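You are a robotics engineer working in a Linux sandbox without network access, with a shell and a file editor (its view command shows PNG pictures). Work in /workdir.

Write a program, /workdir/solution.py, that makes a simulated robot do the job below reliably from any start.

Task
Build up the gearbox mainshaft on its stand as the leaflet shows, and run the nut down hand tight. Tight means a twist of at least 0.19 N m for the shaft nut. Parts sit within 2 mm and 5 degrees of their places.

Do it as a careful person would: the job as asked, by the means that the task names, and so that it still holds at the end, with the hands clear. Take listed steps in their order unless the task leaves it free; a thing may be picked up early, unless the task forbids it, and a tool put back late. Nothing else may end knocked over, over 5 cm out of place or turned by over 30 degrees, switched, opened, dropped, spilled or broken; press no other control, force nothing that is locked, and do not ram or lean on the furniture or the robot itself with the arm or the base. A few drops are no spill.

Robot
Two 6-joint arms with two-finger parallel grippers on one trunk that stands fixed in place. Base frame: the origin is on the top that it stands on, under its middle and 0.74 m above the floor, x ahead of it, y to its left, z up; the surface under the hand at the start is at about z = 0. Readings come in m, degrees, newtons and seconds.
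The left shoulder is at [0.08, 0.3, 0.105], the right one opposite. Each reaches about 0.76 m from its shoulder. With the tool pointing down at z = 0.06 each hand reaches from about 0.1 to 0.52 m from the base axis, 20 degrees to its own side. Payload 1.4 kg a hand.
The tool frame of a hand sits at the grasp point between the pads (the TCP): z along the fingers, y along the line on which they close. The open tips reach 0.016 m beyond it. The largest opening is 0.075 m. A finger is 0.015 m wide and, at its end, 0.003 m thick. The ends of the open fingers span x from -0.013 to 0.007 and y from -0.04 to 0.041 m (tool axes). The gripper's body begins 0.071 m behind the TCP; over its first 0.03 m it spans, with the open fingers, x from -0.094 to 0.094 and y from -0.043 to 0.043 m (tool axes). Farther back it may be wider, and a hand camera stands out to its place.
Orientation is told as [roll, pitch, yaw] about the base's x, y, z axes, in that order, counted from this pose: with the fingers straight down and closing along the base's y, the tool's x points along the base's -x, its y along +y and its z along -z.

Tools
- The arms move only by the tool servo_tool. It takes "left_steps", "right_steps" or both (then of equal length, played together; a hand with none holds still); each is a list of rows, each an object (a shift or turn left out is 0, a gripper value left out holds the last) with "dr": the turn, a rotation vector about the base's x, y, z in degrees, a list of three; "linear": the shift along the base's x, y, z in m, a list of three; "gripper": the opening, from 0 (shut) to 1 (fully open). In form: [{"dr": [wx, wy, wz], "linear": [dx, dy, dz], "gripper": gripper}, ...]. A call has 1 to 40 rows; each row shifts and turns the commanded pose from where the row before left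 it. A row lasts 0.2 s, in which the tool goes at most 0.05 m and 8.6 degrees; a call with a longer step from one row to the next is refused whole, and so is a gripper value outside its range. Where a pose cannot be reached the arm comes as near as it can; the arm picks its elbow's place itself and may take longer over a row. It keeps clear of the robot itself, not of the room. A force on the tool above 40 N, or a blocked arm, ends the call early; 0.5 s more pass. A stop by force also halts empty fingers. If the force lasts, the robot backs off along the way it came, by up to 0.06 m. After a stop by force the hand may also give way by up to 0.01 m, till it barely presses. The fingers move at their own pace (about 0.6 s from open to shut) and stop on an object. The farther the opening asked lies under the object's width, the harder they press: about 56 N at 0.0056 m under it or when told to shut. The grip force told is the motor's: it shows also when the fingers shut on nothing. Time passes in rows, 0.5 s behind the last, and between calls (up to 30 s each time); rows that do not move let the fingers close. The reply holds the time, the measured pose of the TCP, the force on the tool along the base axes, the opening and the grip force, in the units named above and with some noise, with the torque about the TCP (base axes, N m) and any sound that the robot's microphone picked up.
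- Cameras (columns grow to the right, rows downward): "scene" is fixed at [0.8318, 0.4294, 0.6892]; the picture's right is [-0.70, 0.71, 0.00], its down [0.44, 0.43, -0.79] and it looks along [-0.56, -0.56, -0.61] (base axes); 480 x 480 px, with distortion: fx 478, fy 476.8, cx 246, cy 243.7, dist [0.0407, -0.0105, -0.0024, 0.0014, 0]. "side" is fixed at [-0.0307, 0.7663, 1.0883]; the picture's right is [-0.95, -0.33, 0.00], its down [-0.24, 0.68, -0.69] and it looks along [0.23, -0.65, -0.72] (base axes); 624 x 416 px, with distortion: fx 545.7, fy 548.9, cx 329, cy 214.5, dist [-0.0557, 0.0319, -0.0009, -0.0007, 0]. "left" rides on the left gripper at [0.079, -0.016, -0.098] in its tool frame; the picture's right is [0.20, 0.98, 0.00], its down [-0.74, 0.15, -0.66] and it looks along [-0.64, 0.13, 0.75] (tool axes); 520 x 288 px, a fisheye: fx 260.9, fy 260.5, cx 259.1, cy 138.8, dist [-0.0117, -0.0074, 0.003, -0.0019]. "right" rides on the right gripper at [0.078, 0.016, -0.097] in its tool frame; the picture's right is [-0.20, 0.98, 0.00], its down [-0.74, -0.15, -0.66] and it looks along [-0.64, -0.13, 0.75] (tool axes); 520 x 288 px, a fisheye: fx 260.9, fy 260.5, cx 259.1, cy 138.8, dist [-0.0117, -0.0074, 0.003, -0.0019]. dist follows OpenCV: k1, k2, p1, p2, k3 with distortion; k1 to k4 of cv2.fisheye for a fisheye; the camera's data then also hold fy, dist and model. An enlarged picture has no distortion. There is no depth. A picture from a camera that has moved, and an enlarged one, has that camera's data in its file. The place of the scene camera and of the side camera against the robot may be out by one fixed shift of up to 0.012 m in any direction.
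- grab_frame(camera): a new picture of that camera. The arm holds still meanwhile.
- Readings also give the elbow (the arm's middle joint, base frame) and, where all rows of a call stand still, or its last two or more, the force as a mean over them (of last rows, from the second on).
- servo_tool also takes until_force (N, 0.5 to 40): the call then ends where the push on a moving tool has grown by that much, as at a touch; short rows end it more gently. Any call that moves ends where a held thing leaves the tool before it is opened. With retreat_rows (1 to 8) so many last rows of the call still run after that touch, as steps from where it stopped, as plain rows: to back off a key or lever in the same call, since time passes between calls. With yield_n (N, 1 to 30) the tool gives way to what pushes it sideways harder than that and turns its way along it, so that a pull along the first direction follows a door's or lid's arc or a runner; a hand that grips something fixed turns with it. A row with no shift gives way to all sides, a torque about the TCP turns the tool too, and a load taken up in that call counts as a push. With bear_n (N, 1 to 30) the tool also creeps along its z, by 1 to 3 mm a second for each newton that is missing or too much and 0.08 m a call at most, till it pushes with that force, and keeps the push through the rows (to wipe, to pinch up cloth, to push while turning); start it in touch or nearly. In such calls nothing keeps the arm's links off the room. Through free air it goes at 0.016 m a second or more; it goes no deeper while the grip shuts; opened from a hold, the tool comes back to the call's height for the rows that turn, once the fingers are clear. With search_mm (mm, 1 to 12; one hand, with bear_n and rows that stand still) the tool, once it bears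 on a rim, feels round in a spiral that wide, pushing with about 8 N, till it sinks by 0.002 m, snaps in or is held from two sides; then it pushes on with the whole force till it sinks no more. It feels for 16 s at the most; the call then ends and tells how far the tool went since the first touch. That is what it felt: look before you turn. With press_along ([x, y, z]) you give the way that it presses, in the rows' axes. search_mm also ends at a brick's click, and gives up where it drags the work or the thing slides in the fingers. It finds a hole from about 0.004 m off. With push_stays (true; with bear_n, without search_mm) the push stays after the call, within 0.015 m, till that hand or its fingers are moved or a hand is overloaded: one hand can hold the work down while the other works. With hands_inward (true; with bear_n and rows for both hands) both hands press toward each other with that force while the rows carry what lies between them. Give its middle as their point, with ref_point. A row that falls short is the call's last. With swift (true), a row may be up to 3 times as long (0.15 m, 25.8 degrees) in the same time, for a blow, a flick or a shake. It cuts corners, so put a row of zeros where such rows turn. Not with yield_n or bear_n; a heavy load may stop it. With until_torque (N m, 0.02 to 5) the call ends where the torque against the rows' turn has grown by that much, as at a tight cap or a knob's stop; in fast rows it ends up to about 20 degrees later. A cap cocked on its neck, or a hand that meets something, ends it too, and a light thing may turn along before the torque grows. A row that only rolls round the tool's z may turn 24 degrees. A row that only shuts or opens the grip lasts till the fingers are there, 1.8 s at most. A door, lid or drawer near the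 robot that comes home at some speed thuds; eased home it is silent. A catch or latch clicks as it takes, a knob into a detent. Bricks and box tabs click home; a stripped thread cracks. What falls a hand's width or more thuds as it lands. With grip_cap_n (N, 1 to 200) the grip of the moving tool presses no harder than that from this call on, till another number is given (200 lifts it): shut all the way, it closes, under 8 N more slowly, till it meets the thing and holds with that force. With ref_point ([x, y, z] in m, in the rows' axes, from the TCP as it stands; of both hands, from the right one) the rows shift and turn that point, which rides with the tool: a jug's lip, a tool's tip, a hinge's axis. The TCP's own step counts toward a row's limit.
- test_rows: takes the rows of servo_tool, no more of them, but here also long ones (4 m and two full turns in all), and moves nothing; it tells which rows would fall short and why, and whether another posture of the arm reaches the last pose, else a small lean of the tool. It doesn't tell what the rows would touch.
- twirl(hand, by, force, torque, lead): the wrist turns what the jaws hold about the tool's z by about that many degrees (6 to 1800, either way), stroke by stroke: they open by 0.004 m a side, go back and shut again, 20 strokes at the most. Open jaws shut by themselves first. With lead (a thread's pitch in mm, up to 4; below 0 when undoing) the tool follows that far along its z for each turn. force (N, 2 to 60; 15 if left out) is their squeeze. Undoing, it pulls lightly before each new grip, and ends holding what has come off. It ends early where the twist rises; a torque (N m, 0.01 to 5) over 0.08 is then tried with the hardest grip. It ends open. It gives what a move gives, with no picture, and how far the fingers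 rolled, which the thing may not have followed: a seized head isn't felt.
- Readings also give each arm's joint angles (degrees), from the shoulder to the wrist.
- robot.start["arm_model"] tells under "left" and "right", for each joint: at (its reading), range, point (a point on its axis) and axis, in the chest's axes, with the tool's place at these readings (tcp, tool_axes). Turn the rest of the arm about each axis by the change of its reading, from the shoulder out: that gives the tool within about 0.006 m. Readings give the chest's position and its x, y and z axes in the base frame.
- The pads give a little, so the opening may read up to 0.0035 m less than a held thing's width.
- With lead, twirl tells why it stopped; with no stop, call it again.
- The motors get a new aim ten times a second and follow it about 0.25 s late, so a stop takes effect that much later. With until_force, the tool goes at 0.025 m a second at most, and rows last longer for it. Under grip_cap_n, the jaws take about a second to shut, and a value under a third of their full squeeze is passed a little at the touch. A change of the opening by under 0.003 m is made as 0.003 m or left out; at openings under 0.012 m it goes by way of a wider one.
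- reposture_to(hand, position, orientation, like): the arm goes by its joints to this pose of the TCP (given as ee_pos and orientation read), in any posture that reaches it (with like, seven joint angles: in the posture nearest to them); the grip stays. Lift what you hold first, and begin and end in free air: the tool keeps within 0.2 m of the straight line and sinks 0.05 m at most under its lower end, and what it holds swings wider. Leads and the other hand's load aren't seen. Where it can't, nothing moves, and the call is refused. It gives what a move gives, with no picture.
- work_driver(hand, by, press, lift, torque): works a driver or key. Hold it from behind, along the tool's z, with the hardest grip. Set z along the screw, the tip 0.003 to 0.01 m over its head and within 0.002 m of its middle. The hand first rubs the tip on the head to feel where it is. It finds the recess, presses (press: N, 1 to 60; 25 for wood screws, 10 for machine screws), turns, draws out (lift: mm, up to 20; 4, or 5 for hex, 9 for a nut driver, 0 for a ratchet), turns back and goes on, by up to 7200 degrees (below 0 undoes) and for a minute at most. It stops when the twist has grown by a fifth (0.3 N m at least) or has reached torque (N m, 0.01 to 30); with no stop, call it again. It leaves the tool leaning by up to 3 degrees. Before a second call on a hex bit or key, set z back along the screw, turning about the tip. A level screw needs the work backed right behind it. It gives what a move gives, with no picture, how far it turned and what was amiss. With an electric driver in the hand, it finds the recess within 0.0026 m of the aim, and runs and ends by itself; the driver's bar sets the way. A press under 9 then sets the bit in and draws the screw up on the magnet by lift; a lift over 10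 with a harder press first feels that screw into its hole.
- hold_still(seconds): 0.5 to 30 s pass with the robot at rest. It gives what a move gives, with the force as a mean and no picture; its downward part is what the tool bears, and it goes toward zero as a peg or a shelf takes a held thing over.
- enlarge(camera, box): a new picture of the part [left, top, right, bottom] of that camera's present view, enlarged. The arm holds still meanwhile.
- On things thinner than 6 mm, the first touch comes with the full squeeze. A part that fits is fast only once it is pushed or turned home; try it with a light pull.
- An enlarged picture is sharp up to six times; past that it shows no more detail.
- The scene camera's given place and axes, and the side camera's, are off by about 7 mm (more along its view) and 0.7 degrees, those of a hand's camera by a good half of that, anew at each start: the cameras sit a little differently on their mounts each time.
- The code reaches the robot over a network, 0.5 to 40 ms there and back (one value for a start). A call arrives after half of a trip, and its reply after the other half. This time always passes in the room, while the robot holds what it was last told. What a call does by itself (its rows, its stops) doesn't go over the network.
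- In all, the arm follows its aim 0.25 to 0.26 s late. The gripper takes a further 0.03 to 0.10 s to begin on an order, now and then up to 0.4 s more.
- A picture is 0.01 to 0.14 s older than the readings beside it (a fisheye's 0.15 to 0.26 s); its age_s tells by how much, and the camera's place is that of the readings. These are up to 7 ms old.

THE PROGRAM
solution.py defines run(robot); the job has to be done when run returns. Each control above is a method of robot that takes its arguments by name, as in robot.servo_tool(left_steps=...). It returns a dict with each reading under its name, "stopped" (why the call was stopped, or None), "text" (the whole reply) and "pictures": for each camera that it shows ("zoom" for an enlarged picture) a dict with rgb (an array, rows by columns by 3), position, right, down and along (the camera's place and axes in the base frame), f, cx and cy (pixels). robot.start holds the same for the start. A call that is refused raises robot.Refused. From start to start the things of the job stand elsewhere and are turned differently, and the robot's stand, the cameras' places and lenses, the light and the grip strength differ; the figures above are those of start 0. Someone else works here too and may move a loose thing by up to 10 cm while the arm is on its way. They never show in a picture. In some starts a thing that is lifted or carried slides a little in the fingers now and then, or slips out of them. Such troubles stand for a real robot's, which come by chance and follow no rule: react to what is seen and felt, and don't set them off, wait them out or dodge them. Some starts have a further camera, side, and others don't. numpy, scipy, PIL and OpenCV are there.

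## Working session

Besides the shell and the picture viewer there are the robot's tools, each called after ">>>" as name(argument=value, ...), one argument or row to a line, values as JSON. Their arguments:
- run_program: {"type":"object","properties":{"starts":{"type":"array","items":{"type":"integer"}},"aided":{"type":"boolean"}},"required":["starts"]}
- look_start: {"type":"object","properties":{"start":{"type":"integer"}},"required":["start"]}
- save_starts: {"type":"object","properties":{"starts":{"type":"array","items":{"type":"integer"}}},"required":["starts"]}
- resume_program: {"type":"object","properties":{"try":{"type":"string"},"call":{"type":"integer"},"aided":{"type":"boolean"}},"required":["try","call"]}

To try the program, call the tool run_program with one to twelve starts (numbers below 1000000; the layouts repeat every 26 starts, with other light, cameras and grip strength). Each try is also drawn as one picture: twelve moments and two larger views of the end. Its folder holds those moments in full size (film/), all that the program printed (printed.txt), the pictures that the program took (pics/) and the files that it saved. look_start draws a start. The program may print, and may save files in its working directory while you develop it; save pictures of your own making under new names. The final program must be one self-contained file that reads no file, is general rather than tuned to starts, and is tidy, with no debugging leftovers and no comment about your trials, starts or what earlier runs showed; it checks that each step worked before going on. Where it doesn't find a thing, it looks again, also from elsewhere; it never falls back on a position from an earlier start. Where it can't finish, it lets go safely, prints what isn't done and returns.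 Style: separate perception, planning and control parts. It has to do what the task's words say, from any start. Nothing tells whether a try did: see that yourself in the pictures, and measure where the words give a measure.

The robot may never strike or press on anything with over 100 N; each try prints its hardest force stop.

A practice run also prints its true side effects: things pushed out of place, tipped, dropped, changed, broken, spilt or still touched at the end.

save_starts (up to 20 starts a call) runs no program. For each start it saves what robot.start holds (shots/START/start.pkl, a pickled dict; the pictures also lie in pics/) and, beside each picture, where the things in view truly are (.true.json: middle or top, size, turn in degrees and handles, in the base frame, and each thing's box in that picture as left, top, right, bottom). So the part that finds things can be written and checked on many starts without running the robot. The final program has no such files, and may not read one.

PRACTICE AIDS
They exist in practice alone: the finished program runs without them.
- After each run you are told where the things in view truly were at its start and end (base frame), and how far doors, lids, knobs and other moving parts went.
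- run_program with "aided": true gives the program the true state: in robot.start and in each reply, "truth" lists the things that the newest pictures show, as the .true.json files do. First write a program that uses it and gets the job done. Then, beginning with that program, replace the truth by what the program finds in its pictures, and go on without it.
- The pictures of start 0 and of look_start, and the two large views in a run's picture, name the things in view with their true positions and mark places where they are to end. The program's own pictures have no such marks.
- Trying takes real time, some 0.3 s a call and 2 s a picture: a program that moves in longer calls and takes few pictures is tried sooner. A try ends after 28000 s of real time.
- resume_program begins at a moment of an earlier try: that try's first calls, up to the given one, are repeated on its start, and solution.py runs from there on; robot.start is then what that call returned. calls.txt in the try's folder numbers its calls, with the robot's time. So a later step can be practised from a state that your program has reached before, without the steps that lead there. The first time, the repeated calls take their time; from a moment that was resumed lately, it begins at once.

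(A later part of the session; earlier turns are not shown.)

```bash
cd /workdir && ls && wc -l src/*.py x/*.py && cat src/a_head.py src/b_kin.py src/c_shape.py
```

```text
build.py
bundle.py
common.py
e1.py
e2.py
e3.py
explib.py
fake.py
kin.py
lib.py
mont.py
partfit0.pkl
partfit1.pkl
parts0.py
pics
runs
selfxy.pkl
shots
solution.py
src
standfit.pkl
standobs.pkl
standpar.pkl
stands.pkl
start0
t1.py
t10.py
t11.py
t12.py
t13.py
t14.py
t15.py
t16.py
t17.py
t18.py
t19.py
t2.py
t20.py
t21.py
t22.py
t23.py
t24.py
t25.py
t26.py
t27.py
t28.py
t29.py
t3.py
t30.py
t31.py
t4.py
t5.py
t6.py
t7.py
t8.py
t9.py
v
x
   100 src/a_head.py
   113 src/b_kin.py
   252 src/c_shape.py
   205 src/d_view.py
    70 src/e_calib.py
   107 src/g_eyes.py
   103 src/h_room.py
   207 src/i_plan.py
   193 src/j_arm.py
   175 src/k_job.py
    23 x/aided.py
    16 x/all.py
    91 x/debug.py
    26 x/fric.py
    27 x/nut.py
    18 x/self.py
    48 x/stand.py
    11 x/stiff.py
    19 x/survey.py
     1 x/table.py
  1805 total
"""Build up the gearbox mainshaft on its stand and run the nut down hand tight."""
import copy
import itertools
from dataclasses import dataclass
from functools import cached_property, lru_cache

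import cv2
import numpy as np
from scipy.optimize import linear_sum_assignment
from scipy.spatial import ConvexHull
from scipy.spatial.transform import Rotation

MM = 0.001
DEG = np.pi / 180
UP = np.array([0.0, 0.0, 1.0])
HANDS = ("left", "right")


# ======================================================================================
# Geometry
# ======================================================================================
def unit(v):
    v = np.asarray(v, float)
    return v / np.maximum(np.linalg.norm(v, axis=-1, keepdims=True), 1e-12)


def turn(vector):
    """The rotation matrix of a rotation vector."""
    return Rotation.from_rotvec(vector).as_matrix()


def turn_vector(matrix):
    return Rotation.from_matrix(matrix).as_rotvec()


def swing(a, b):
    """The shortest rotation vector that takes direction a to direction b."""
    axis = np.cross(a, b)
    return unit(axis) * np.arctan2(np.linalg.norm(axis), np.dot(a, b))


def wrap(angle, period=2 * np.pi):
    return (angle + period / 2) % period - period / 2


def heading(angle):
    return np.array([np.cos(angle), np.sin(angle), 0.0])


class Pose:
    """A rigid placement: rotation R, then shift p."""

    def __init__(self, p=(0, 0, 0), R=None):
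        self.p = np.array(p, float)
        self.R = np.eye(3) if R is None else np.array(R, float)

    def __matmul__(self, other):
        return Pose(self.p + self.R @ other.p, self.R @ other.R)

    def __call__(self, points):
        return np.asarray(points, float) @ self.R.T + self.p

    @property
    def inv(self):
        return Pose(-self.R.T @ self.p, self.R.T)

    @property
    def axis(self):
        return self.R[:, 2]

    @property
    def yaw(self):
        return np.arctan2(self.R[1, 0] - self.R[0, 1], self.R[0, 0] + self.R[1, 1])

    def moved(self, step):
        """Shifted by step[:3] and turned about its own origin by step[3:], in the outer axes."""
        return Pose(self.p + step[:3], turn(step[3:]) @ self.R)

    def shifted(self, shift):
        return Pose(self.p + shift, self.R)

    def spun(self, angle):
        """Turned about its own z."""
        return Pose(self.p, self.R @ turn(UP * angle))

    def minus(self, other):
        """The step that moves other onto this pose."""
        return np.r_[self.p - other.p, turn_vector(self.R @ other.R.T)]




def spread(shift, angle):
    """The covariance of a pose from its standard deviations in mm and degrees, one or three of each."""
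    return np.diag(np.r_[np.ones(3) * shift * MM, np.ones(3) * angle * DEG] ** 2)


def turned_spread(covariance, R):
    both = np.kron(np.eye(2), R)
    return both @ covariance @ both.T
# ======================================================================================
# The robot's build
# ======================================================================================
JOINT_RANGE = np.array([[-148, 173], [-88, 118], [2, 175], [-88, 88], [2, 178], [-118, 118]]) * DEG
JOINT_AXES = (2, 1, 1, 1, 0, 1)
JOINT_STEPS = np.array([[0.06, -0.3, 0.105], [0.02, 0, 0], [0, 0, 0.264], [-0.06, 0, 0.245], [0, 0, 0.074], [0, 0, 0]])
TOOL_ON_WRIST = Pose([0.044, 0.1663, 0], [[1, 0, 0], [0, 0, 1], [0, -1, 0]])
FINGERS_DOWN = np.diag([-1.0, 1.0, -1.0])
MIRROR = {"right": np.ones(3), "left": np.array([1.0, -1.0, 1.0])}
FULL_OPENING = 0.075
FINGER_BALLS = 14


def link_frames(hand, joints):
    """Origins (..., 7, 3) and axes (..., 7, 3, 3) of the six links and the tool."""
    joints = np.asarray(joints, float)
    R, p = np.broadcast_to(np.eye(3), joints.shape[:-1] + (3, 3)), 0
    origins, axes = [], []
    for k, (axis, step) in enumerate(zip(JOINT_AXES, JOINT_STEPS)):
        p = p + R @ step
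        i, j = (axis + 1) % 3, (axis + 2) % 3
        local = np.zeros(R.shape)
        local[..., axis, axis] = 1
        local[..., i, i] = local[..., j, j] = np.cos(joints[..., k])
        local[..., j, i] = np.sin(joints[..., k])
        local[..., i, j] = -local[..., j, i]
        R = R @ local
        origins.append(p)
        axes.append(R)
    flip = MIRROR[hand]
    return (np.stack(origins + [p + R @ TOOL_ON_WRIST.p], -2) * flip,
            np.stack(axes + [R @ TOOL_ON_WRIST.R], -3) * np.outer(flip, flip))


def forward(hand, joints):
    origins, axes = link_frames(hand, joints)
    return Pose(origins[6], axes[6])


def inverse(hand, tool):
    """The joint angles for a tool pose, or None beyond the arm's length."""
    flip = MIRROR[hand]
    wrist = Pose(tool.p * flip, tool.R * np.outer(flip, flip)) @ TOOL_ON_WRIST.inv
    reach = wrist.p - JOINT_STEPS[0]
    waist = np.arctan2(reach[1], reach[0])
    Q = turn(-waist * UP) @ wrist.R
    pitch = np.arctan2(Q[0, 1], Q[2, 1])
    x = np.hypot(reach[0], reach[1]) - JOINT_STEPS[1, 0] - JOINT_STEPS[4, 2] * np.sin(pitch)
    z = reach[2] - JOINT_STEPS[4, 2] * np.cos(pitch)
    upper, lower = np.linalg.norm(JOINT_STEPS[2:4], axis=1)
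    cosine = (x * x + z * z - upper ** 2 - lower ** 2) / (2 * upper * lower)
    if abs(cosine) > 1:
        return None
    bend = np.arccos(cosine)
    shoulder = np.arctan2(x, z) - np.arctan2(lower * np.sin(bend), upper + lower * cosine)
    elbow = bend - np.arctan2(JOINT_STEPS[3, 0], JOINT_STEPS[3, 2])
    return np.array([waist, shoulder, elbow, wrap(pitch - shoulder - elbow), np.arccos(np.clip(Q[1, 1], -1, 1)),
                     np.arctan2(Q[1, 0], -Q[1, 2])])


def joint_room(joints):
    """How far the joints are from their stops, and the elbow from being stretched."""
    if joints is None:
        return -np.pi
    return min((joints - JOINT_RANGE[:, 0]).min(), (JOINT_RANGE[:, 1] - joints).min(), joints[2] - 30 * DEG)


def tool_jacobian(hand, joints):
    origins, axes = link_frames(hand, joints)
    spin = np.array([axes[k][:, axis] * MIRROR[hand][axis] for k, axis in enumerate(JOINT_AXES)]) * MIRROR[hand][1]
    return np.hstack([np.cross(spin, origins[6] - origins[:6]), spin]).T


def arm_base(hand):
    return JOINT_STEPS[0] * MIRROR[hand] * (1, 1, 0)


def bearing(hand, point):
    way = point - arm_base(hand)
    return np.arctan2(way[1], way[0])


def attitude(facing, lean):
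    """Tool axes with level jaws, the fingers leaning from straight down toward the facing direction."""
    return turn(UP * facing) @ turn([0, -lean, 0]) @ FINGERS_DOWN


def camera_mount(hand):
    """Where the hand's camera should sit, in the tool's axes."""
    s = MIRROR[hand][1]
    axes = np.array([[-s * 0.2030, 0.9792, 0], [-0.7378, -s * 0.1530, -0.6574], [-0.6438, -s * 0.1335, 0.7535]]).T
    return Pose([0.0786, s * 0.01635, -0.0985], Rotation.from_matrix(axes).as_matrix())


def body_balls(hand, opening, load=None):
    """Balls (link, x, y, z, radius) that enclose an arm, its hand and what the hand holds."""
    side, half = MIRROR[hand][1], opening / 2 / MM
    finger = [(2, 2, 10, 5), (-4, 2, 9, 5), (-4, 3, -2, 10), (-12, 6, -20, 17), (-8, 11, -46, 17), (-38, 9, -44, 18), (-70, 9, -56, 19)]
    balls = [(6, x, s * (half + y), z, r) for x, y, z, r in finger for s in (1, -1)]
    balls += [(6, x, y, -88, 25) for x in (-24, -66) for y in (-24, 24)]
    balls += [(6, -44, 0, -130, 42), (6, 87, 17 * side, -111, 22), (6, 55, 13 * side, -120, 13), (6, 25, 9 * side, -124, 13)]
    balls += [(4, 0, 0, 0, 44), (3, -60, 0, 74, 46), (3, -10, 0, 10, 50)]
    balls += [(2, -60, 0, z, 38) for z in (60, 120, 180)] + [(2, 0, 0, 0, 56)] + [(1, 0, 0, z, 42) for z in (130, 200)]
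    balls = np.array(balls, float) * (1, MM, MM, MM, MM)
    return balls if load is None else np.vstack([balls, np.c_[np.full(len(load), 6), load]])


def place_balls(hand, joints, balls):
    origins, axes = link_frames(hand, joints)
    link = balls[:, 0].astype(int)
    return origins[..., link, :] + np.einsum("...kij,kj->...ki", axes[..., link, :, :], balls[:, 1:4])


# ======================================================================================
# Perception: models of the things
# ======================================================================================
class Shape:
    """The edges of a thing, given in mm about its own z.

    profiles: the sections (r, z) of its turned bodies; hulls: the corners of its other, convex pieces;
    rings: circular edges (r, z); walls: cones (r0, z0, r1, z1) that show an outline;
    lines: straight edges (from, to); symmetry: how often the straight edges repeat in one turn.
    """
    CELL, BORDER = 0.25 * MM, 2 * MM

    def __init__(self, profiles=(), rings=(), walls=(), lines=(), hulls=(), symmetry=0, spacing=1.5):
        self.profiles, self.hulls = [np.array(p, float) for p in profiles], [np.array(h, float) for h in hulls]
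        self.rings, self.walls, self.lines = np.reshape(rings, (-1, 2)), np.reshape(walls, (-1, 4)), np.reshape(lines, (-1, 2, 3))
        self.symmetry, self.spacing = symmetry, spacing
        self.radius, self.height = np.vstack(self.profiles + [(0, 0)]).max(0) * MM

    def __add__(self, other):
        return Shape(self.profiles + other.profiles, np.vstack([self.rings, other.rings]), np.vstack([self.walls, other.walls]),
                     np.vstack([self.lines, other.lines]), self.hulls + other.hulls, self.symmetry, self.spacing)

    def placed(self, z=0.0, spin=0.0, way=1):
        """Raised by z mm and turned; with way -1 it is first turned over."""
        R = turn(UP * spin) @ np.diag([1, way, way])
        return Shape([p * (1, way) + (0, z) for p in self.profiles], self.rings * (1, way) + (0, z),
                     self.walls * (1, way, 1, way) + (0, z, 0, z), self.lines @ R.T + UP * z,
                     [h @ R.T + UP * z for h in self.hulls], self.symmetry, self.spacing)

    @cached_property
    def turned_over(self):
        return self.placed(self.height / MM, way=-1)

    @cached_property
    def smooth(self):
        """Without the edges that depend on how it is turned."""
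        return Shape(self.profiles, self.rings, self.walls, spacing=self.spacing)

    @cached_property
    def straight(self):
        """Only the edges that depend on how it is turned."""
        return Shape(self.profiles, lines=self.lines, hulls=self.hulls, spacing=self.spacing)

    @cached_property
    def planes(self):
        return [ConvexHull(corners * MM).equations for corners in self.hulls]

    @cached_property
    def depth(self):
        """How far each cell of the section lies inside the turned bodies."""
        cells = np.zeros((int((self.height + 2 * self.BORDER) / self.CELL), int((self.radius + self.BORDER) / self.CELL)), np.uint8)
        for profile in self.profiles:
            cv2.fillPoly(cells, [np.round((profile * MM + (0, self.BORDER)) / self.CELL * 16).astype(np.int32)], 1, shift=4)
        return (cv2.distanceTransform(cells, cv2.DIST_L2, 3) - cv2.distanceTransform(1 - cells, cv2.DIST_L2, 3)) * self.CELL

    @cached_property
    def samples(self):
        """Points and tangents along the fixed edges, and (r, z, slope, side) along the walls."""
        points, tangents, rows = [np.zeros((0, 3))], [np.zeros((0, 3))], []
        for r, z in self.rings:
            a = np.linspace(0, 2 * np.pi, 8 * int(r * 0.8 / self.spacing + 1), endpoint=False)
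            points.append(np.c_[r * np.cos(a), r * np.sin(a), z + 0 * a])
            tangents.append(np.c_[-np.sin(a), np.cos(a), 0 * a])
        for a, b in self.lines:
            n = int(np.linalg.norm(b - a) / self.spacing + 0.7) or 1
            points.append(a + (np.arange(n)[:, None] + 0.5) / n * (b - a))
            tangents.append(np.tile(unit(b - a), (n, 1)))
        for r0, z0, r1, z1 in self.walls:
            n = int(abs(z1 - z0) / self.spacing * 1.5 + 0.7) or 1
            for t in (np.arange(n) + 0.5) / n:
                rows += [((r0 + t * (r1 - r0)) * MM, (z0 + t * (z1 - z0)) * MM, (r1 - r0) / (z1 - z0), s) for s in (1, -1)]
        return np.vstack(points) * MM, np.vstack(tangents), np.reshape(rows, (-1, 4))

    def edges(self, eye):
        """Points and tangents of all edges and outlines for a camera at eye (own axes)."""
        points, tangents, walls = self.samples
        if self.symmetry > 6:
            crowded = (abs(tangents[:, 2]) > 0.5) & (abs((unit(points[:, :2]) * unit(eye[:2] - points[:, :2])).sum(1)) < 0.45)
            points, tangents = points[~crowded], tangents[~crowded]
        r, z, slope, side = walls.T
        cosine = (r + slope * (eye[2] - z)) / max(np.hypot(eye[0], eye[1]), 1e-6)
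        a = np.arctan2(eye[1], eye[0]) + side * np.arccos(np.clip(cosine, -1, 1))
        return (np.vstack([points, np.c_[r * np.cos(a), r * np.sin(a), z]]),
                np.vstack([tangents, unit(np.c_[slope * np.cos(a), slope * np.sin(a), 1 + 0 * a])]))

    def hides(self, points, eye, margin=-0.6 * MM):
        """Which points (own axes) lie behind the thing, grown by the margin, seen from eye."""
        hidden = np.zeros(len(points), bool)
        for planes in self.planes:
            here, there = points @ planes[:, :3].T + planes[:, 3] - margin, planes[:, :3] @ eye + planes[:, 3] - margin
            crossing = here / np.where(abs(here - there) < 1e-12, 1e-12, here - there)
            hidden |= np.where(there < here, crossing, 0).max(1).clip(0) < np.where(there >= here, crossing, 1).min(1).clip(None, 1)
        if not self.radius:
            return hidden
        way = unit(eye - points)
        flat = np.maximum((way[:, :2] ** 2).sum(1), 1e-9)
        nearest = -(points[:, :2] * way[:, :2]).sum(1) / flat
        half = np.sqrt(np.maximum(nearest ** 2 + ((self.radius + margin) ** 2 - (points[:, :2] ** 2).sum(1)) / flat, 0))
        levels = (np.array([[-margin], [self.height + margin]]) - points[:, 2]) / np.where(abs(way[:, 2]) < 1e-9, 1e-9, way[:, 2])
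        first = np.maximum(np.maximum(nearest - half, levels.min(0)), 0)
        last = np.minimum(np.minimum(nearest + half, levels.max(0)), np.linalg.norm(eye - points, axis=1))
        near = np.flatnonzero(last > first)
        t = first[near, None] + (last - first)[near, None] * np.linspace(0.01, 0.99, 36)
        x, y, z = (points[near, k, None] + t * way[near, k, None] for k in range(3))
        rows = np.clip((z + self.BORDER) / self.CELL + 0.5, 0, self.depth.shape[0] - 1).astype(int)
        columns = np.clip(np.hypot(x, y) / self.CELL + 0.5, 0, self.depth.shape[1] - 1).astype(int)
        hidden[near] |= (self.depth[rows, columns] > -margin).any(1)
        return hidden


def polar(r, angle, z):
    return (r * np.cos(angle), r * np.sin(angle), z)


def repeated(count, *strokes):
    """Straight edges (r, angle in pitches, z to the same), repeated evenly round z."""
    pitch = 2 * np.pi / count
    return [(polar(r0, (k + a0) * pitch, z0), polar(r1, (k + a1) * pitch, z1))
            for k in range(count) for r0, a0, z0, r1, a1, z1 in strokes]


def teeth(count, root, tip, z, phase=0.0, foot=0.41, top=0.11):
    """The flanks and tips of a toothed rim in the plane z."""
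    return repeated(count, (root, phase - foot, z, tip, phase - top, z), (root, phase + foot, z, tip, phase + top, z),
                    (tip, phase - top, z, tip, phase + top, z))


def splines(count, r, half, low, high, phase=0.0):
    """The long edges of splines whose faces at radius r are twice half a pitch's share wide."""
    return repeated(count, *[(r, phase + s * half, low, r, phase + s * half, high) for s in (1, -1)])


def cuboid(x, y, z):
    """The corners of a box from its three ranges."""
    return list(itertools.product(x, y, z))


def rectangle(x, y, z, inset=0.04):
    corners = np.array([(x, y, z), (-x, y, z), (-x, -y, z), (x, -y, z)])
    return [(a + (b - a) * inset, b + (a - b) * inset) for a, b in zip(corners, np.roll(corners, 1, 0))]


def bush(radius, height, bore, inner=1.0, outer=0.6, rings=(), walls=None, groove=(), **more):
    """A chamfered ring."""
    side = [(radius, outer), *groove, (radius, height - outer), (radius - outer, height)]
    hole = [(bore + inner, height), (bore, height - inner), (bore, inner)]
    return Shape([[(bore + inner, 0), (radius - outer, 0)] + side + hole], side + hole + list(rings),
                 [(radius, 1, radius, height - 1)] if walls is None else walls, **more)


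def needle_cage(radius, height, bore):
    cage = radius - 0.45
    walls = [(cage, 0.7, cage, 3.5), (radius - 0.05, 5, radius - 0.05, height - 5), (cage, height - 3.5, cage, height - 0.7)]
    return bush(cage, height, bore, walls=walls)


def synchro_ring():
    wall = [(21.5, 0), (24.35, 0), (24.35, 2.5), (22.6, 2.5), (22.6, 7), (22.1, 7.5), (20.5, 7.5), (20.5, 1)]
    return Shape([wall], wall[:1] + wall[3:], [(22.6, 3, 22.6, 6.5)], teeth(36, 24.35, 26, 0) + teeth(36, 24.35, 26, 2.5), symmetry=36)


def gear(radius, width, bore, count, twist):
    """A helical gear with its dog ring and its cone on top."""
    height, root = width + 12, radius - 4
    cone = [(20.35, width + 4), (20.1, height - 1.2), (19, height), (bore + 1.25, height), (bore, height - 1.25), (bore, 1.25), (bore + 1.25, 0)]
    lines = teeth(count, root, radius, 0) + teeth(count, root, radius, width, twist)
    lines += repeated(count, *[(radius, s + twist * a, width * a, radius, s + twist * b, width * b)
                               for s in (0.11, -0.11) for a, b in ((0.1, 0.5), (0.5, 0.9))])
    return Shape([cone + [(root + 1, 0), (root + 1, width), (25, width), (25, width + 4)]], cone,
                 [(20.35, width + 4.5, 20.1, height - 1.5)], lines, symmetry=count, spacing=2)


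def synchro_hub():
    lines = splines(18, 25.2, 0.2, 2, 13.5) + splines(18, 23, 0.22, 2, 13.5) + repeated(18, (25.2, -0.2, 1.8, 25.2, 0.2, 1.8))
    return bush(22.95, 16, 12.65, walls=(), lines=lines, symmetry=18)


def selector_sleeve():
    groove = [(30, 8.5), (27.8, 8.5), (27.8, 15.5), (30, 15.5)]
    lines = splines(18, 23.3, 0.2, 2, 22) + repeated(18, *[(23.3, s, 22.1, 25.4, s * 0.92, 22.1) for s in (0.2, -0.2)])
    return bush(30, 24, 25.4, 0.7, groove=groove, walls=[(30, 1, 30, 8.5), (30, 15.5, 30, 23)], lines=lines, symmetry=18, spacing=2)


def shaft_nut():
    corner = 17.3
    lines = repeated(6, (corner, 0, 16, corner, 1, 16), (corner, 0, 2.5, corner, 1, 2.5), (corner, 0, 3.5, corner, 0, 15))
    return Shape([[(8.85, 0), (17.5, 0), (17.5, 2.5), (14.8, 2.5), (14.8, 16), (8.85, 16)]], [(17.5, 0.2), (17.5, 2.5), (8.85, 16)], (),
                 lines, [[polar(corner, k * np.pi / 3, z) for k in range(6) for z in (2.5, 16)]], symmetry=6)


def stand_shape():
    """The plate, its boss and the bare shaft."""
    body = [(0, 0), (28.25, 0), (28.25, 30.3), (27, 31.5), (11.5, 31.5), (11.5, 44), (19, 44), (19, 50), (12.5, 50), (12.5, 81), (11.5, 83),
            (11.5, 98), (10, 99), (10, 144), (8.5, 147), (8.5, 154), (7, 154), (7, 158), (5, 160), (0, 160)]
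    rings = [(28.25, 10), (27.9, 30.1), (11.5, 30.5), (19, 44), (19, 50), (12.5, 50), (12.5, 81), (7, 158), (5, 160)]
    walls = [(28.25, 12, 28.25, 28), (11.5, 32, 11.5, 44), (19, 45, 19, 49), (12.45, 51, 12.45, 80), (9.95, 100, 9.95, 143.5),
             (8.5, 149, 8.5, 153), (6.95, 155, 6.95, 157.7)]
    return Shape([body], rings, walls, rectangle(58.9, 58.9, 10) + rectangle(60, 60, 1), [cuboid((-60, 60), (-60, 60), (0, 10))], 4, 2)


@lru_cache(maxsize=64)
def finger_shape(opening):
    """The two fingers and the gripper's body in the tool's axes."""
    lines, hulls = [], [cuboid((-92, 6), (-48, 48), (-110, -66))]
    for side in (1, -1):
        def at(x, y, z):
            return np.array([x, side * (y + opening / MM / 2), z])
        heel, back, toe = at(-6.82, -0.28, 12.71), at(-43.98, 1.58, -30), at(6.15, -0.28, 13.6)
        tip, knee, root = at(6.15, 2.18, 15.5), at(6.19, 7.24, -13.3), at(6.35, 18.28, -40)
        for a, b, first, last in ((heel, back, 0.05, 1), (tip, knee, 0.08, 0.92), (knee, root, 0.08, 1), (heel, toe, 0.2, 0.8)):
            lines.append((a + (b - a) * first, a + (b - a) * last))
        lines.append((at(6.15, 0.3, 13.6), at(6.15, 2.2, 13.6)))
        waist = [knee, at(6.2, -0.3, -13.3), at(-29.5, 0.8, -13.3), at(-29.5, 5, -13.3)]
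        hulls.append(waist + [heel, toe, tip, at(-6.82, 2.2, 13)])
        hulls.append(waist + [at(6.5, 30, -68), at(6.5, -0.3, -68), at(-77, 3, -68), at(-77, 25, -68)])
    return Shape(lines=lines, hulls=hulls, spacing=1.0)


@dataclass(eq=False)
class Kind:
    """A part: its width between the pads, and the heights of its underside on the shaft (seat) and of the fingertips over it (tips)."""
    name: str
    shape: Shape
    width: float
    seat: float
    tips: float
    rest: float = 0.0

    @property
    def height(self):
        return self.shape.height


RIB_TOP = 16 * MM
SHAFT_TOP = 160 * MM
STAND = stand_shape()
SHAFT_SPLINES = Shape(STAND.profiles, lines=splines(6, 12.4, 0.217, 84.5, 96, 0.5))
KINDS = WASHER, LARGE_CAGE, LARGE_GEAR, LOWER_RING, HUB, SLEEVE, UPPER_RING, SMALL_CAGE, SMALL_GEAR, SPACER, BEARING, NUT = (
    Kind("thrust washer", bush(21, 5, 12.65), 42 * MM, 50 * MM, -4 * MM, RIB_TOP),
    Kind("large needle bearing", needle_cage(16, 28, 12.65), 32 * MM, 55 * MM, 16 * MM),
    Kind("large gear", gear(34, 16, 16.15, 30, 1.0), 67.5 * MM, 55 * MM, 3 * MM),
    Kind("lower synchro ring", synchro_ring(), 52 * MM, 75 * MM, -3.5 * MM, RIB_TOP),
    Kind("synchro hub", synchro_hub(), 50 * MM, 83 * MM, 2.5 * MM),
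    Kind("selector sleeve", selector_sleeve(), 60 * MM, 77.5 * MM, 3.5 * MM),
    Kind("upper synchro ring", synchro_ring().turned_over, 52 * MM, 99 * MM, 1 * MM, RIB_TOP),
    Kind("small needle bearing", needle_cage(14, 26, 10.15), 28 * MM, 99 * MM, 10 * MM),
    Kind("small gear", gear(29, 14, 14.15, 25, 0.87).turned_over, 57.5 * MM, 99 * MM, 9 * MM),
    Kind("spacer", bush(18, 12, 10.15), 36 * MM, 125 * MM, 2.2 * MM),
    Kind("ball bearing", bush(23.5, 14, 10.15, rings=[(14.05, 14), (19.75, 14)]), 47 * MM, 137 * MM, 2.5 * MM),
    Kind("shaft nut", shaft_nut(), 34.7 * MM, 151 * MM, 7 * MM))
HUB_BORE = Shape(HUB.shape.profiles, spacing=1, lines=splines(6, 10.45, 0.217, 2.5, 13, 0.5) + repeated(
    6, *[(10.45, 0.283, z, 10.45, 0.717, z) for z in (2, 13.5)], (10.45, 0.283, 13.5, 12.5, 0.316, 13.5), (10.45, 0.717, 13.5, 12.5, 0.684, 13.5)))
```

```bash
cd /workdir && cat src/d_view.py src/e_calib.py
```

```text
# ======================================================================================
# Perception: pictures and fitting models to them
# ======================================================================================
class View:
    """A picture with its lens; pose is where the camera is believed to be in the base frame."""

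    def __init__(self, picture):
        self.rgb = picture["rgb"]
        self.size = np.array(self.rgb.shape[1::-1])
        self.focal = np.array([picture["f"], picture.get("fy", picture["f"])], float)
        self.centre = np.array([picture["cx"], picture["cy"]], float)
        self.model, self.dist = picture.get("model"), picture.get("dist")
        axes = np.array([picture["right"], picture["down"], picture["along"]], float).T
        self.pose = Pose(picture["position"], Rotation.from_matrix(axes).as_matrix())
        self.cache = {}

    def reduced(self, factor):
        """The same view with factor times fewer pixels each way."""
        if factor < 1.3:
            return self
        small = copy.copy(self)
        small.size, small.cache = np.round(self.size / factor).astype(int), {}
        small.rgb = cv2.resize(self.rgb, tuple(map(int, small.size)), interpolation=cv2.INTER_AREA)
        small.focal, small.centre = self.focal * small.size / self.size, (self.centre + 0.5) * small.size / self.size - 0.5
        return small

    def pixels(self, points):
        """Where points given in the camera's axes fall in the picture."""
        flat, depth = points[..., :2], points[..., 2:]
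        k = self.dist
        if self.model == "fisheye":
            r = np.maximum(np.linalg.norm(flat, axis=-1, keepdims=True), 1e-12)
            a = np.arctan2(r, depth)
            s = np.minimum(a * a, 1.7)
            xy = flat / r * a * (1 + s * (k[0] + s * (k[1] + s * (k[2] + s * k[3]))))
        else:
            xy = flat / np.maximum(depth, 1e-6)
            if self.model == "radial":
                x, y = np.clip(xy[..., 0], -1.5, 1.5), np.clip(xy[..., 1], -1.5, 1.5)
                s = x * x + y * y
                gain = 1 + s * (k[0] + s * (k[1] + s * k[4]))
                xy = np.stack([x * gain + 2 * k[2] * x * y + k[3] * (s + 2 * x * x),
                               y * gain + 2 * k[3] * x * y + k[2] * (s + 2 * y * y)], -1)
        return xy * self.focal + self.centre

    def project(self, points):
        return self.pixels(self.pose.inv(points))

    def inside(self, pixels, border=2):
        return ((pixels >= border) & (pixels <= self.size - 1 - border)).all(-1)

    def gradients(self, blur):
        """The colour structure tensor (xx, xy, yy), scaled by the grain of the picture."""
        if blur not in self.cache:
            r, g, b = cv2.split(cv2.GaussianBlur(self.rgb.astype(np.float32), (0, 0), blur))
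            channels = cv2.merge([(r + g + b) / 3, 0.7 * (r - b), 0.7 * (r + b - 2 * g)])
            dx, dy = (cv2.Scharr(channels, -1, *order, scale=blur / 32) for order in ((1, 0), (0, 1)))
            tensor = cv2.merge([(dx * dx).sum(2), (dx * dy).sum(2), (dy * dy).sum(2)])
            grain = np.sqrt(np.percentile(tensor[::4, ::4, 0] + tensor[::4, ::4, 2], 35))
            self.cache[blur] = tensor / np.float32(0.35 + 1.2 * grain) ** 2
        return self.cache[blur]

    def contrast(self, pixels, normals, blur):
        """How strongly the picture changes across (and not along) edges with these normals."""
        xx, xy, yy = np.moveaxis(cv2.remap(self.gradients(blur), pixels.astype(np.float32), None, cv2.INTER_LINEAR), -1, 0)
        nx, ny = normals[..., 0], normals[..., 1]
        across = np.maximum(xx * nx * nx + 2 * xy * nx * ny + yy * ny * ny, 0)
        return np.maximum(np.sqrt(across) - 1.5 * np.sqrt(np.maximum(xx + yy - across, 0)), 0)


@dataclass
class Fit:
    """A thing's pose in a camera's axes, what the picture tells of it, and how well its edges match."""
    pose: Pose
    information: np.ndarray
    score: float
    count: int


def visible_edges(view, shape, pose, blockers=()):
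    """The edge points that the camera can see (camera axes), their pixels and their normals."""
    eye = pose.inv.p
    points, tangents = shape.edges(eye)
    seen = ~shape.hides(points, eye)
    points, tangents = pose(points[seen]), tangents[seen] @ pose.R.T
    pixels = view.pixels(points)
    along = view.pixels(points + 1e-4 * tangents) - pixels
    seen = view.inside(pixels, 3) & (np.linalg.norm(along, axis=1) * points[:, 2] > 0.25e-4 * view.focal[0])
    for other, place in blockers:
        seen &= ~other.hides(place.inv(points), place.inv.p, 0.6 * MM)
    return points[seen], pixels[seen], unit(along[seen, ::-1] * (1, -1))


def edge_candidates(view, pixels, normals, reach, blur):
    """The strongest edges on each search line: their offsets along it, and how distinct they are."""
    offsets = np.arange(-int(reach / blur * 1.6) - 2, int(reach / blur * 1.6) + 3) * blur / 1.6
    c = view.contrast(pixels[:, None] + offsets[:, None] * normals[:, None], normals[:, None], blur)
    before, here, after = c[:, :-2], c[:, 1:-1], c[:, 2:]
    peak = np.where((here >= before) & (here > after), here, 0)
    exact = offsets[1:-1] + np.clip(0.5 * (after - before) / np.maximum(2 * here - before - after, 1e-9), -0.5, 0.5) * blur / 1.6
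    best = np.argsort(-peak, axis=1)[:, :4]
    strength = np.take_along_axis(peak, best, 1)
    return np.take_along_axis(exact, best, 1), strength ** 2 / (strength ** 2 + 4) * strength / (strength + 0.4 * strength[:, :1] + 1e-9) * 1.4


def pose_jacobian(view, pose, points, pixels, normals):
    """How each edge point moves along its normal with a step of the pose."""
    shift = np.stack([((view.pixels(points + 1e-5 * e) - pixels) * normals).sum(1) / 1e-5 for e in np.eye(3)], 1)
    return np.hstack([shift, np.cross(points - pose.p, shift)])


def refine(view, shape, pose, prior, covariance, blockers=(), reaches=(8, 4, 2)):
    """Pull a model onto the edges near it; prior is the expected pose."""
    trust = np.linalg.inv(covariance)
    fit = Fit(pose, np.zeros((6, 6)), 0.0, 0)
    for reach in reaches:
        points, pixels, normals = visible_edges(view, shape, pose, blockers)
        if len(points) < 12:
            return Fit(pose, np.zeros((6, 6)), 0.0, 0)
        offsets, quality = edge_candidates(view, pixels, normals, 1.5 * reach + 1, 1.0 if reach < 6 else 1.6)
        jacobian = pose_jacobian(view, pose, points, pixels, normals)
        known, step = pose.minus(prior), np.zeros(6)
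        for width in reach * np.array([0.7, 0.55, 0.45, 0.35, 0.35]):
            miss = offsets - (jacobian @ step)[:, None]
            match = quality * np.exp(-0.5 * (miss / width) ** 2)
            share = match / (match.sum(1, keepdims=True) + 0.15)
            information = (jacobian.T * share.sum(1)) @ jacobian / (2.5 * width) ** 2
            pull = jacobian.T @ (share * miss).sum(1) / (2.5 * width) ** 2
            step += np.linalg.solve(information + trust, pull - trust @ (known + step))
        pose = pose.moved(step)
        fit = Fit(pose, information, float(match.max(1).mean()), len(points))
    return fit


def coarse_places(view, shape, pose, reach, blockers=(), keep=3):
    """Slide a model over the picture by up to reach pixels; the best places with their scores."""
    points, pixels, normals = visible_edges(view, shape, pose, blockers)
    if len(points) < 12:
        return []
    some = np.linspace(0, len(points) - 1, min(len(points), 160)).astype(int)
    blur = 1.0 if reach <= 16 else 1.6 if reach <= 32 else 2.5
    steps = np.arange(-int(reach / blur / 1.3), int(reach / blur / 1.3) + 1) * blur * 1.3
    grid = np.stack(np.meshgrid(steps, steps), -1).reshape(-1, 2)
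    c = view.contrast(pixels[some, None] + grid, normals[some, None].astype(np.float32), blur)
    scores = (c / (c + 4)).mean(0).reshape(len(steps), -1).astype(np.float32)
    peaks = np.flatnonzero(scores >= cv2.dilate(scores, np.ones((3, 3), np.uint8)))
    middle = points.mean(0)
    sideways = np.linalg.svd(middle[None])[2][1:]
    moves = (view.pixels(middle + 1e-4 * sideways) - view.pixels(middle)) / 1e-4
    found = []
    for k in peaks[np.argsort(-scores.ravel()[peaks])[:keep]]:
        tilt = turn(swing(unit(middle), unit(middle + grid[k] @ np.linalg.inv(moves) @ sideways)))
        found.append((float(scores.ravel()[k]), Pose(R=tilt) @ pose))
    return found


def edge_sum(view, shape, pose, blockers=(), blur=1.3):
    """How much contrast there is along a model's edges, just where they are."""
    _, pixels, normals = visible_edges(view, shape, pose, blockers)
    c = view.contrast(pixels[None], normals[None], blur) if len(pixels) else np.zeros(1)
    return (c / (c + 4)).sum() / (len(pixels) + 20)


def best_spin(view, shape, pose, blockers=(), steps=12):
    """The pose turned about its z to where its straight edges match best."""
    turned = (pose.spun(a) for a in np.arange(steps) * 2 * np.pi / steps / shape.symmetry)
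    return max(turned, key=lambda pose: edge_sum(view, shape.straight, pose, blockers))


def locate(view, shape, prior, covariance, blockers=(), spin_known=True):
    """Find a thing near its expected pose (camera axes): first coarsely in a reduced picture, then finely."""
    middle = prior(UP * shape.height / 2)
    distance, size = np.linalg.norm(middle), max(shape.radius, 0.4 * shape.height) or 0.04
    small = view.reduced(view.focal[0] * size / distance / 42)
    along = unit(middle) @ covariance[:3, :3] @ unit(middle)
    across = np.linalg.eigvalsh(covariance[:3, :3] - np.outer(unit(middle), unit(middle) @ covariance[:3, :3]).T)[-1]
    reach = min(3 * np.sqrt(across) / distance * small.focal[0] + 2, 70)
    count = int(min(2.5 * np.sqrt(along) / distance, 0.15) / 0.035 + 0.5)
    turns = [0.0] if spin_known or not shape.hulls else np.arange(-0.5, 0.5, 1 / 12) * 2 * np.pi / shape.symmetry
    coarse = shape if spin_known or shape.hulls else shape.smooth
    places = [place for k in range(-count, count + 1) for a in turns
              for place in coarse_places(small, coarse, prior.shifted(middle * 0.035 * k).spun(a), reach, blockers)]
    if not spin_known:
        covariance = covariance + np.outer(np.r_[0, 0, 0, prior.axis], np.r_[0, 0, 0, prior.axis]) * (10 * DEG) ** 2

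    def expected(pose):
        return prior if spin_known else prior.spun((prior.inv @ pose).yaw)

    def merit(fit):
        miss = fit.pose.minus(expected(fit.pose))
        return fit.score - 0.004 * miss @ np.linalg.solve(covariance, miss)

    def pulled(picture, model, pose, reaches):
        return refine(picture, model, pose, expected(pose), covariance, blockers, reaches)

    fits = [pulled(small, coarse, pose, (4, 3, 2)) for _, pose in sorted(places, key=lambda place: -place[0])[:5]]
    finals, tried = [Fit(prior, np.zeros((6, 6)), 0.0, 0)], []
    for fit in sorted(fits, key=merit, reverse=True):
        if len(tried) < 3 and all(np.linalg.norm(fit.pose.minus(other)[:3]) > 0.7 * MM for other in tried):
            tried.append(fit.pose)
            pose = fit.pose
            if coarse is not shape and shape.symmetry:
                pose = best_spin(view, shape, pulled(view, coarse, pose, (6, 4)).pose, blockers)
            finals.append(pulled(view, shape, pose, (6, 4, 3, 2)))
    return max(finals, key=merit)
# ======================================================================================
# Perception: where the hands, the cameras and the stand truly are
# ======================================================================================
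class Calibration:
    """A Kalman filter for the errors of both arms and of the fixed cameras, and for the stand's place.

    An arm's state is its joints' offsets, a step of its base and a step of its tool; a fixed camera's is a step of its pose.
    """
    PARTS = {"left": slice(0, 18), "right": slice(18, 36), "scene": slice(36, 42), "side": slice(42, 48), "stand": slice(48, 51)}
    BACKLASH = np.array([0.11, 0.07, 0.03, 0.04, 0.05, 0.07]) * DEG
    NOISE = spread(0.7, 0.2)

    def __init__(self):
        self.x = np.zeros(51)
        arm = np.r_[np.array([0.5, 0.6, 0.6, 3, 1.2, 3]) * DEG, np.array([15, 10, 8]) * MM, np.array([0.6, 1, 0.8]) * DEG,
                    np.array([0.7, 0.7, 1.2]) * MM, np.full(3, 0.2 * DEG)]
        fixed = np.r_[np.full(3, 9 * MM), np.full(3, 0.6 * DEG)]
        self.P = np.diag(np.r_[arm, arm, fixed, fixed, 1, 1, 1] ** 2)
        for hand in HANDS:
            self.x[self.PARTS[hand]][[1, 2, 10, 14]] = 0.4 * DEG, 0.3 * DEG, -0.9 * DEG, -1.0 * MM
            for azimuth, r, z in ((0, 0.33, 0.1), (0.9, 0.3, 0.06), (-0.4, 0.25, 0.06), (0.4, 0.42, 0.06)):
                azimuth *= MIRROR[hand][1]
                read = Pose(arm_base(hand) + heading(azimuth) * r + UP * z, attitude(azimuth, 0))
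                joints = inverse(hand, read)
                self.update(lambda x: self.tool(hand, joints, x).minus(read)[:3], np.eye(3) * (8 * MM) ** 2)

    def tool(self, hand, joints, x=None):
        """The true tool pose at these read joint angles."""
        x = (self.x if x is None else x)[self.PARTS[hand]]
        base = Pose(arm_base(hand))
        return base.moved(x[6:12]) @ base.inv @ forward(hand, joints + x[:6]) @ Pose().moved(x[12:])

    def joints(self, hand, tool):
        """The joint angles to be read at this true tool pose, or None."""
        x, base = self.x[self.PARTS[hand]], Pose(arm_base(hand))
        joints = inverse(hand, base @ base.moved(x[6:12]).inv @ tool @ Pose().moved(x[12:]).inv)
        return None if joints is None else joints - x[:6]

    def fixed_camera(self, name, given, x=None):
        return given.moved((self.x if x is None else x)[self.PARTS[name]])

    def stand(self, x=None):
        x, y, yaw = (self.x if x is None else x)[self.PARTS["stand"]]
        return Pose((x, y, 0), turn(UP * yaw))

    def guess_stand(self, pose):
        part = self.PARTS["stand"]
        self.x[part] = *pose.p[:2], pose.yaw
        self.P[part], self.P[:, part] = 0, 0
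        self.P[part, part] = np.diag([25 * MM, 25 * MM, 5 * DEG]) ** 2

    def linear(self, miss):
        """A function of the state, and its slopes."""
        here = miss(self.x)
        return here, np.array([miss(self.x + 1e-5 * e) - here for e in np.eye(len(self.x))]).T / 1e-5

    def doubt(self, miss):
        slopes = self.linear(miss)[1]
        return slopes @ self.P @ slopes.T

    def update(self, miss, noise):
        """Learn that miss(state) is zero but for the noise; what is far off counts for less."""
        here, slopes = self.linear(miss)
        known = slopes @ self.P @ slopes.T
        surprise = here @ np.linalg.solve(known + noise, here)
        gain = self.P @ slopes.T @ np.linalg.inv(known + noise * max(1, surprise / 12) ** 2)
        self.x = self.x - gain @ here
        self.P = self.P - gain @ slopes @ self.P
        self.P = (self.P + self.P.T) / 2
        return surprise
```

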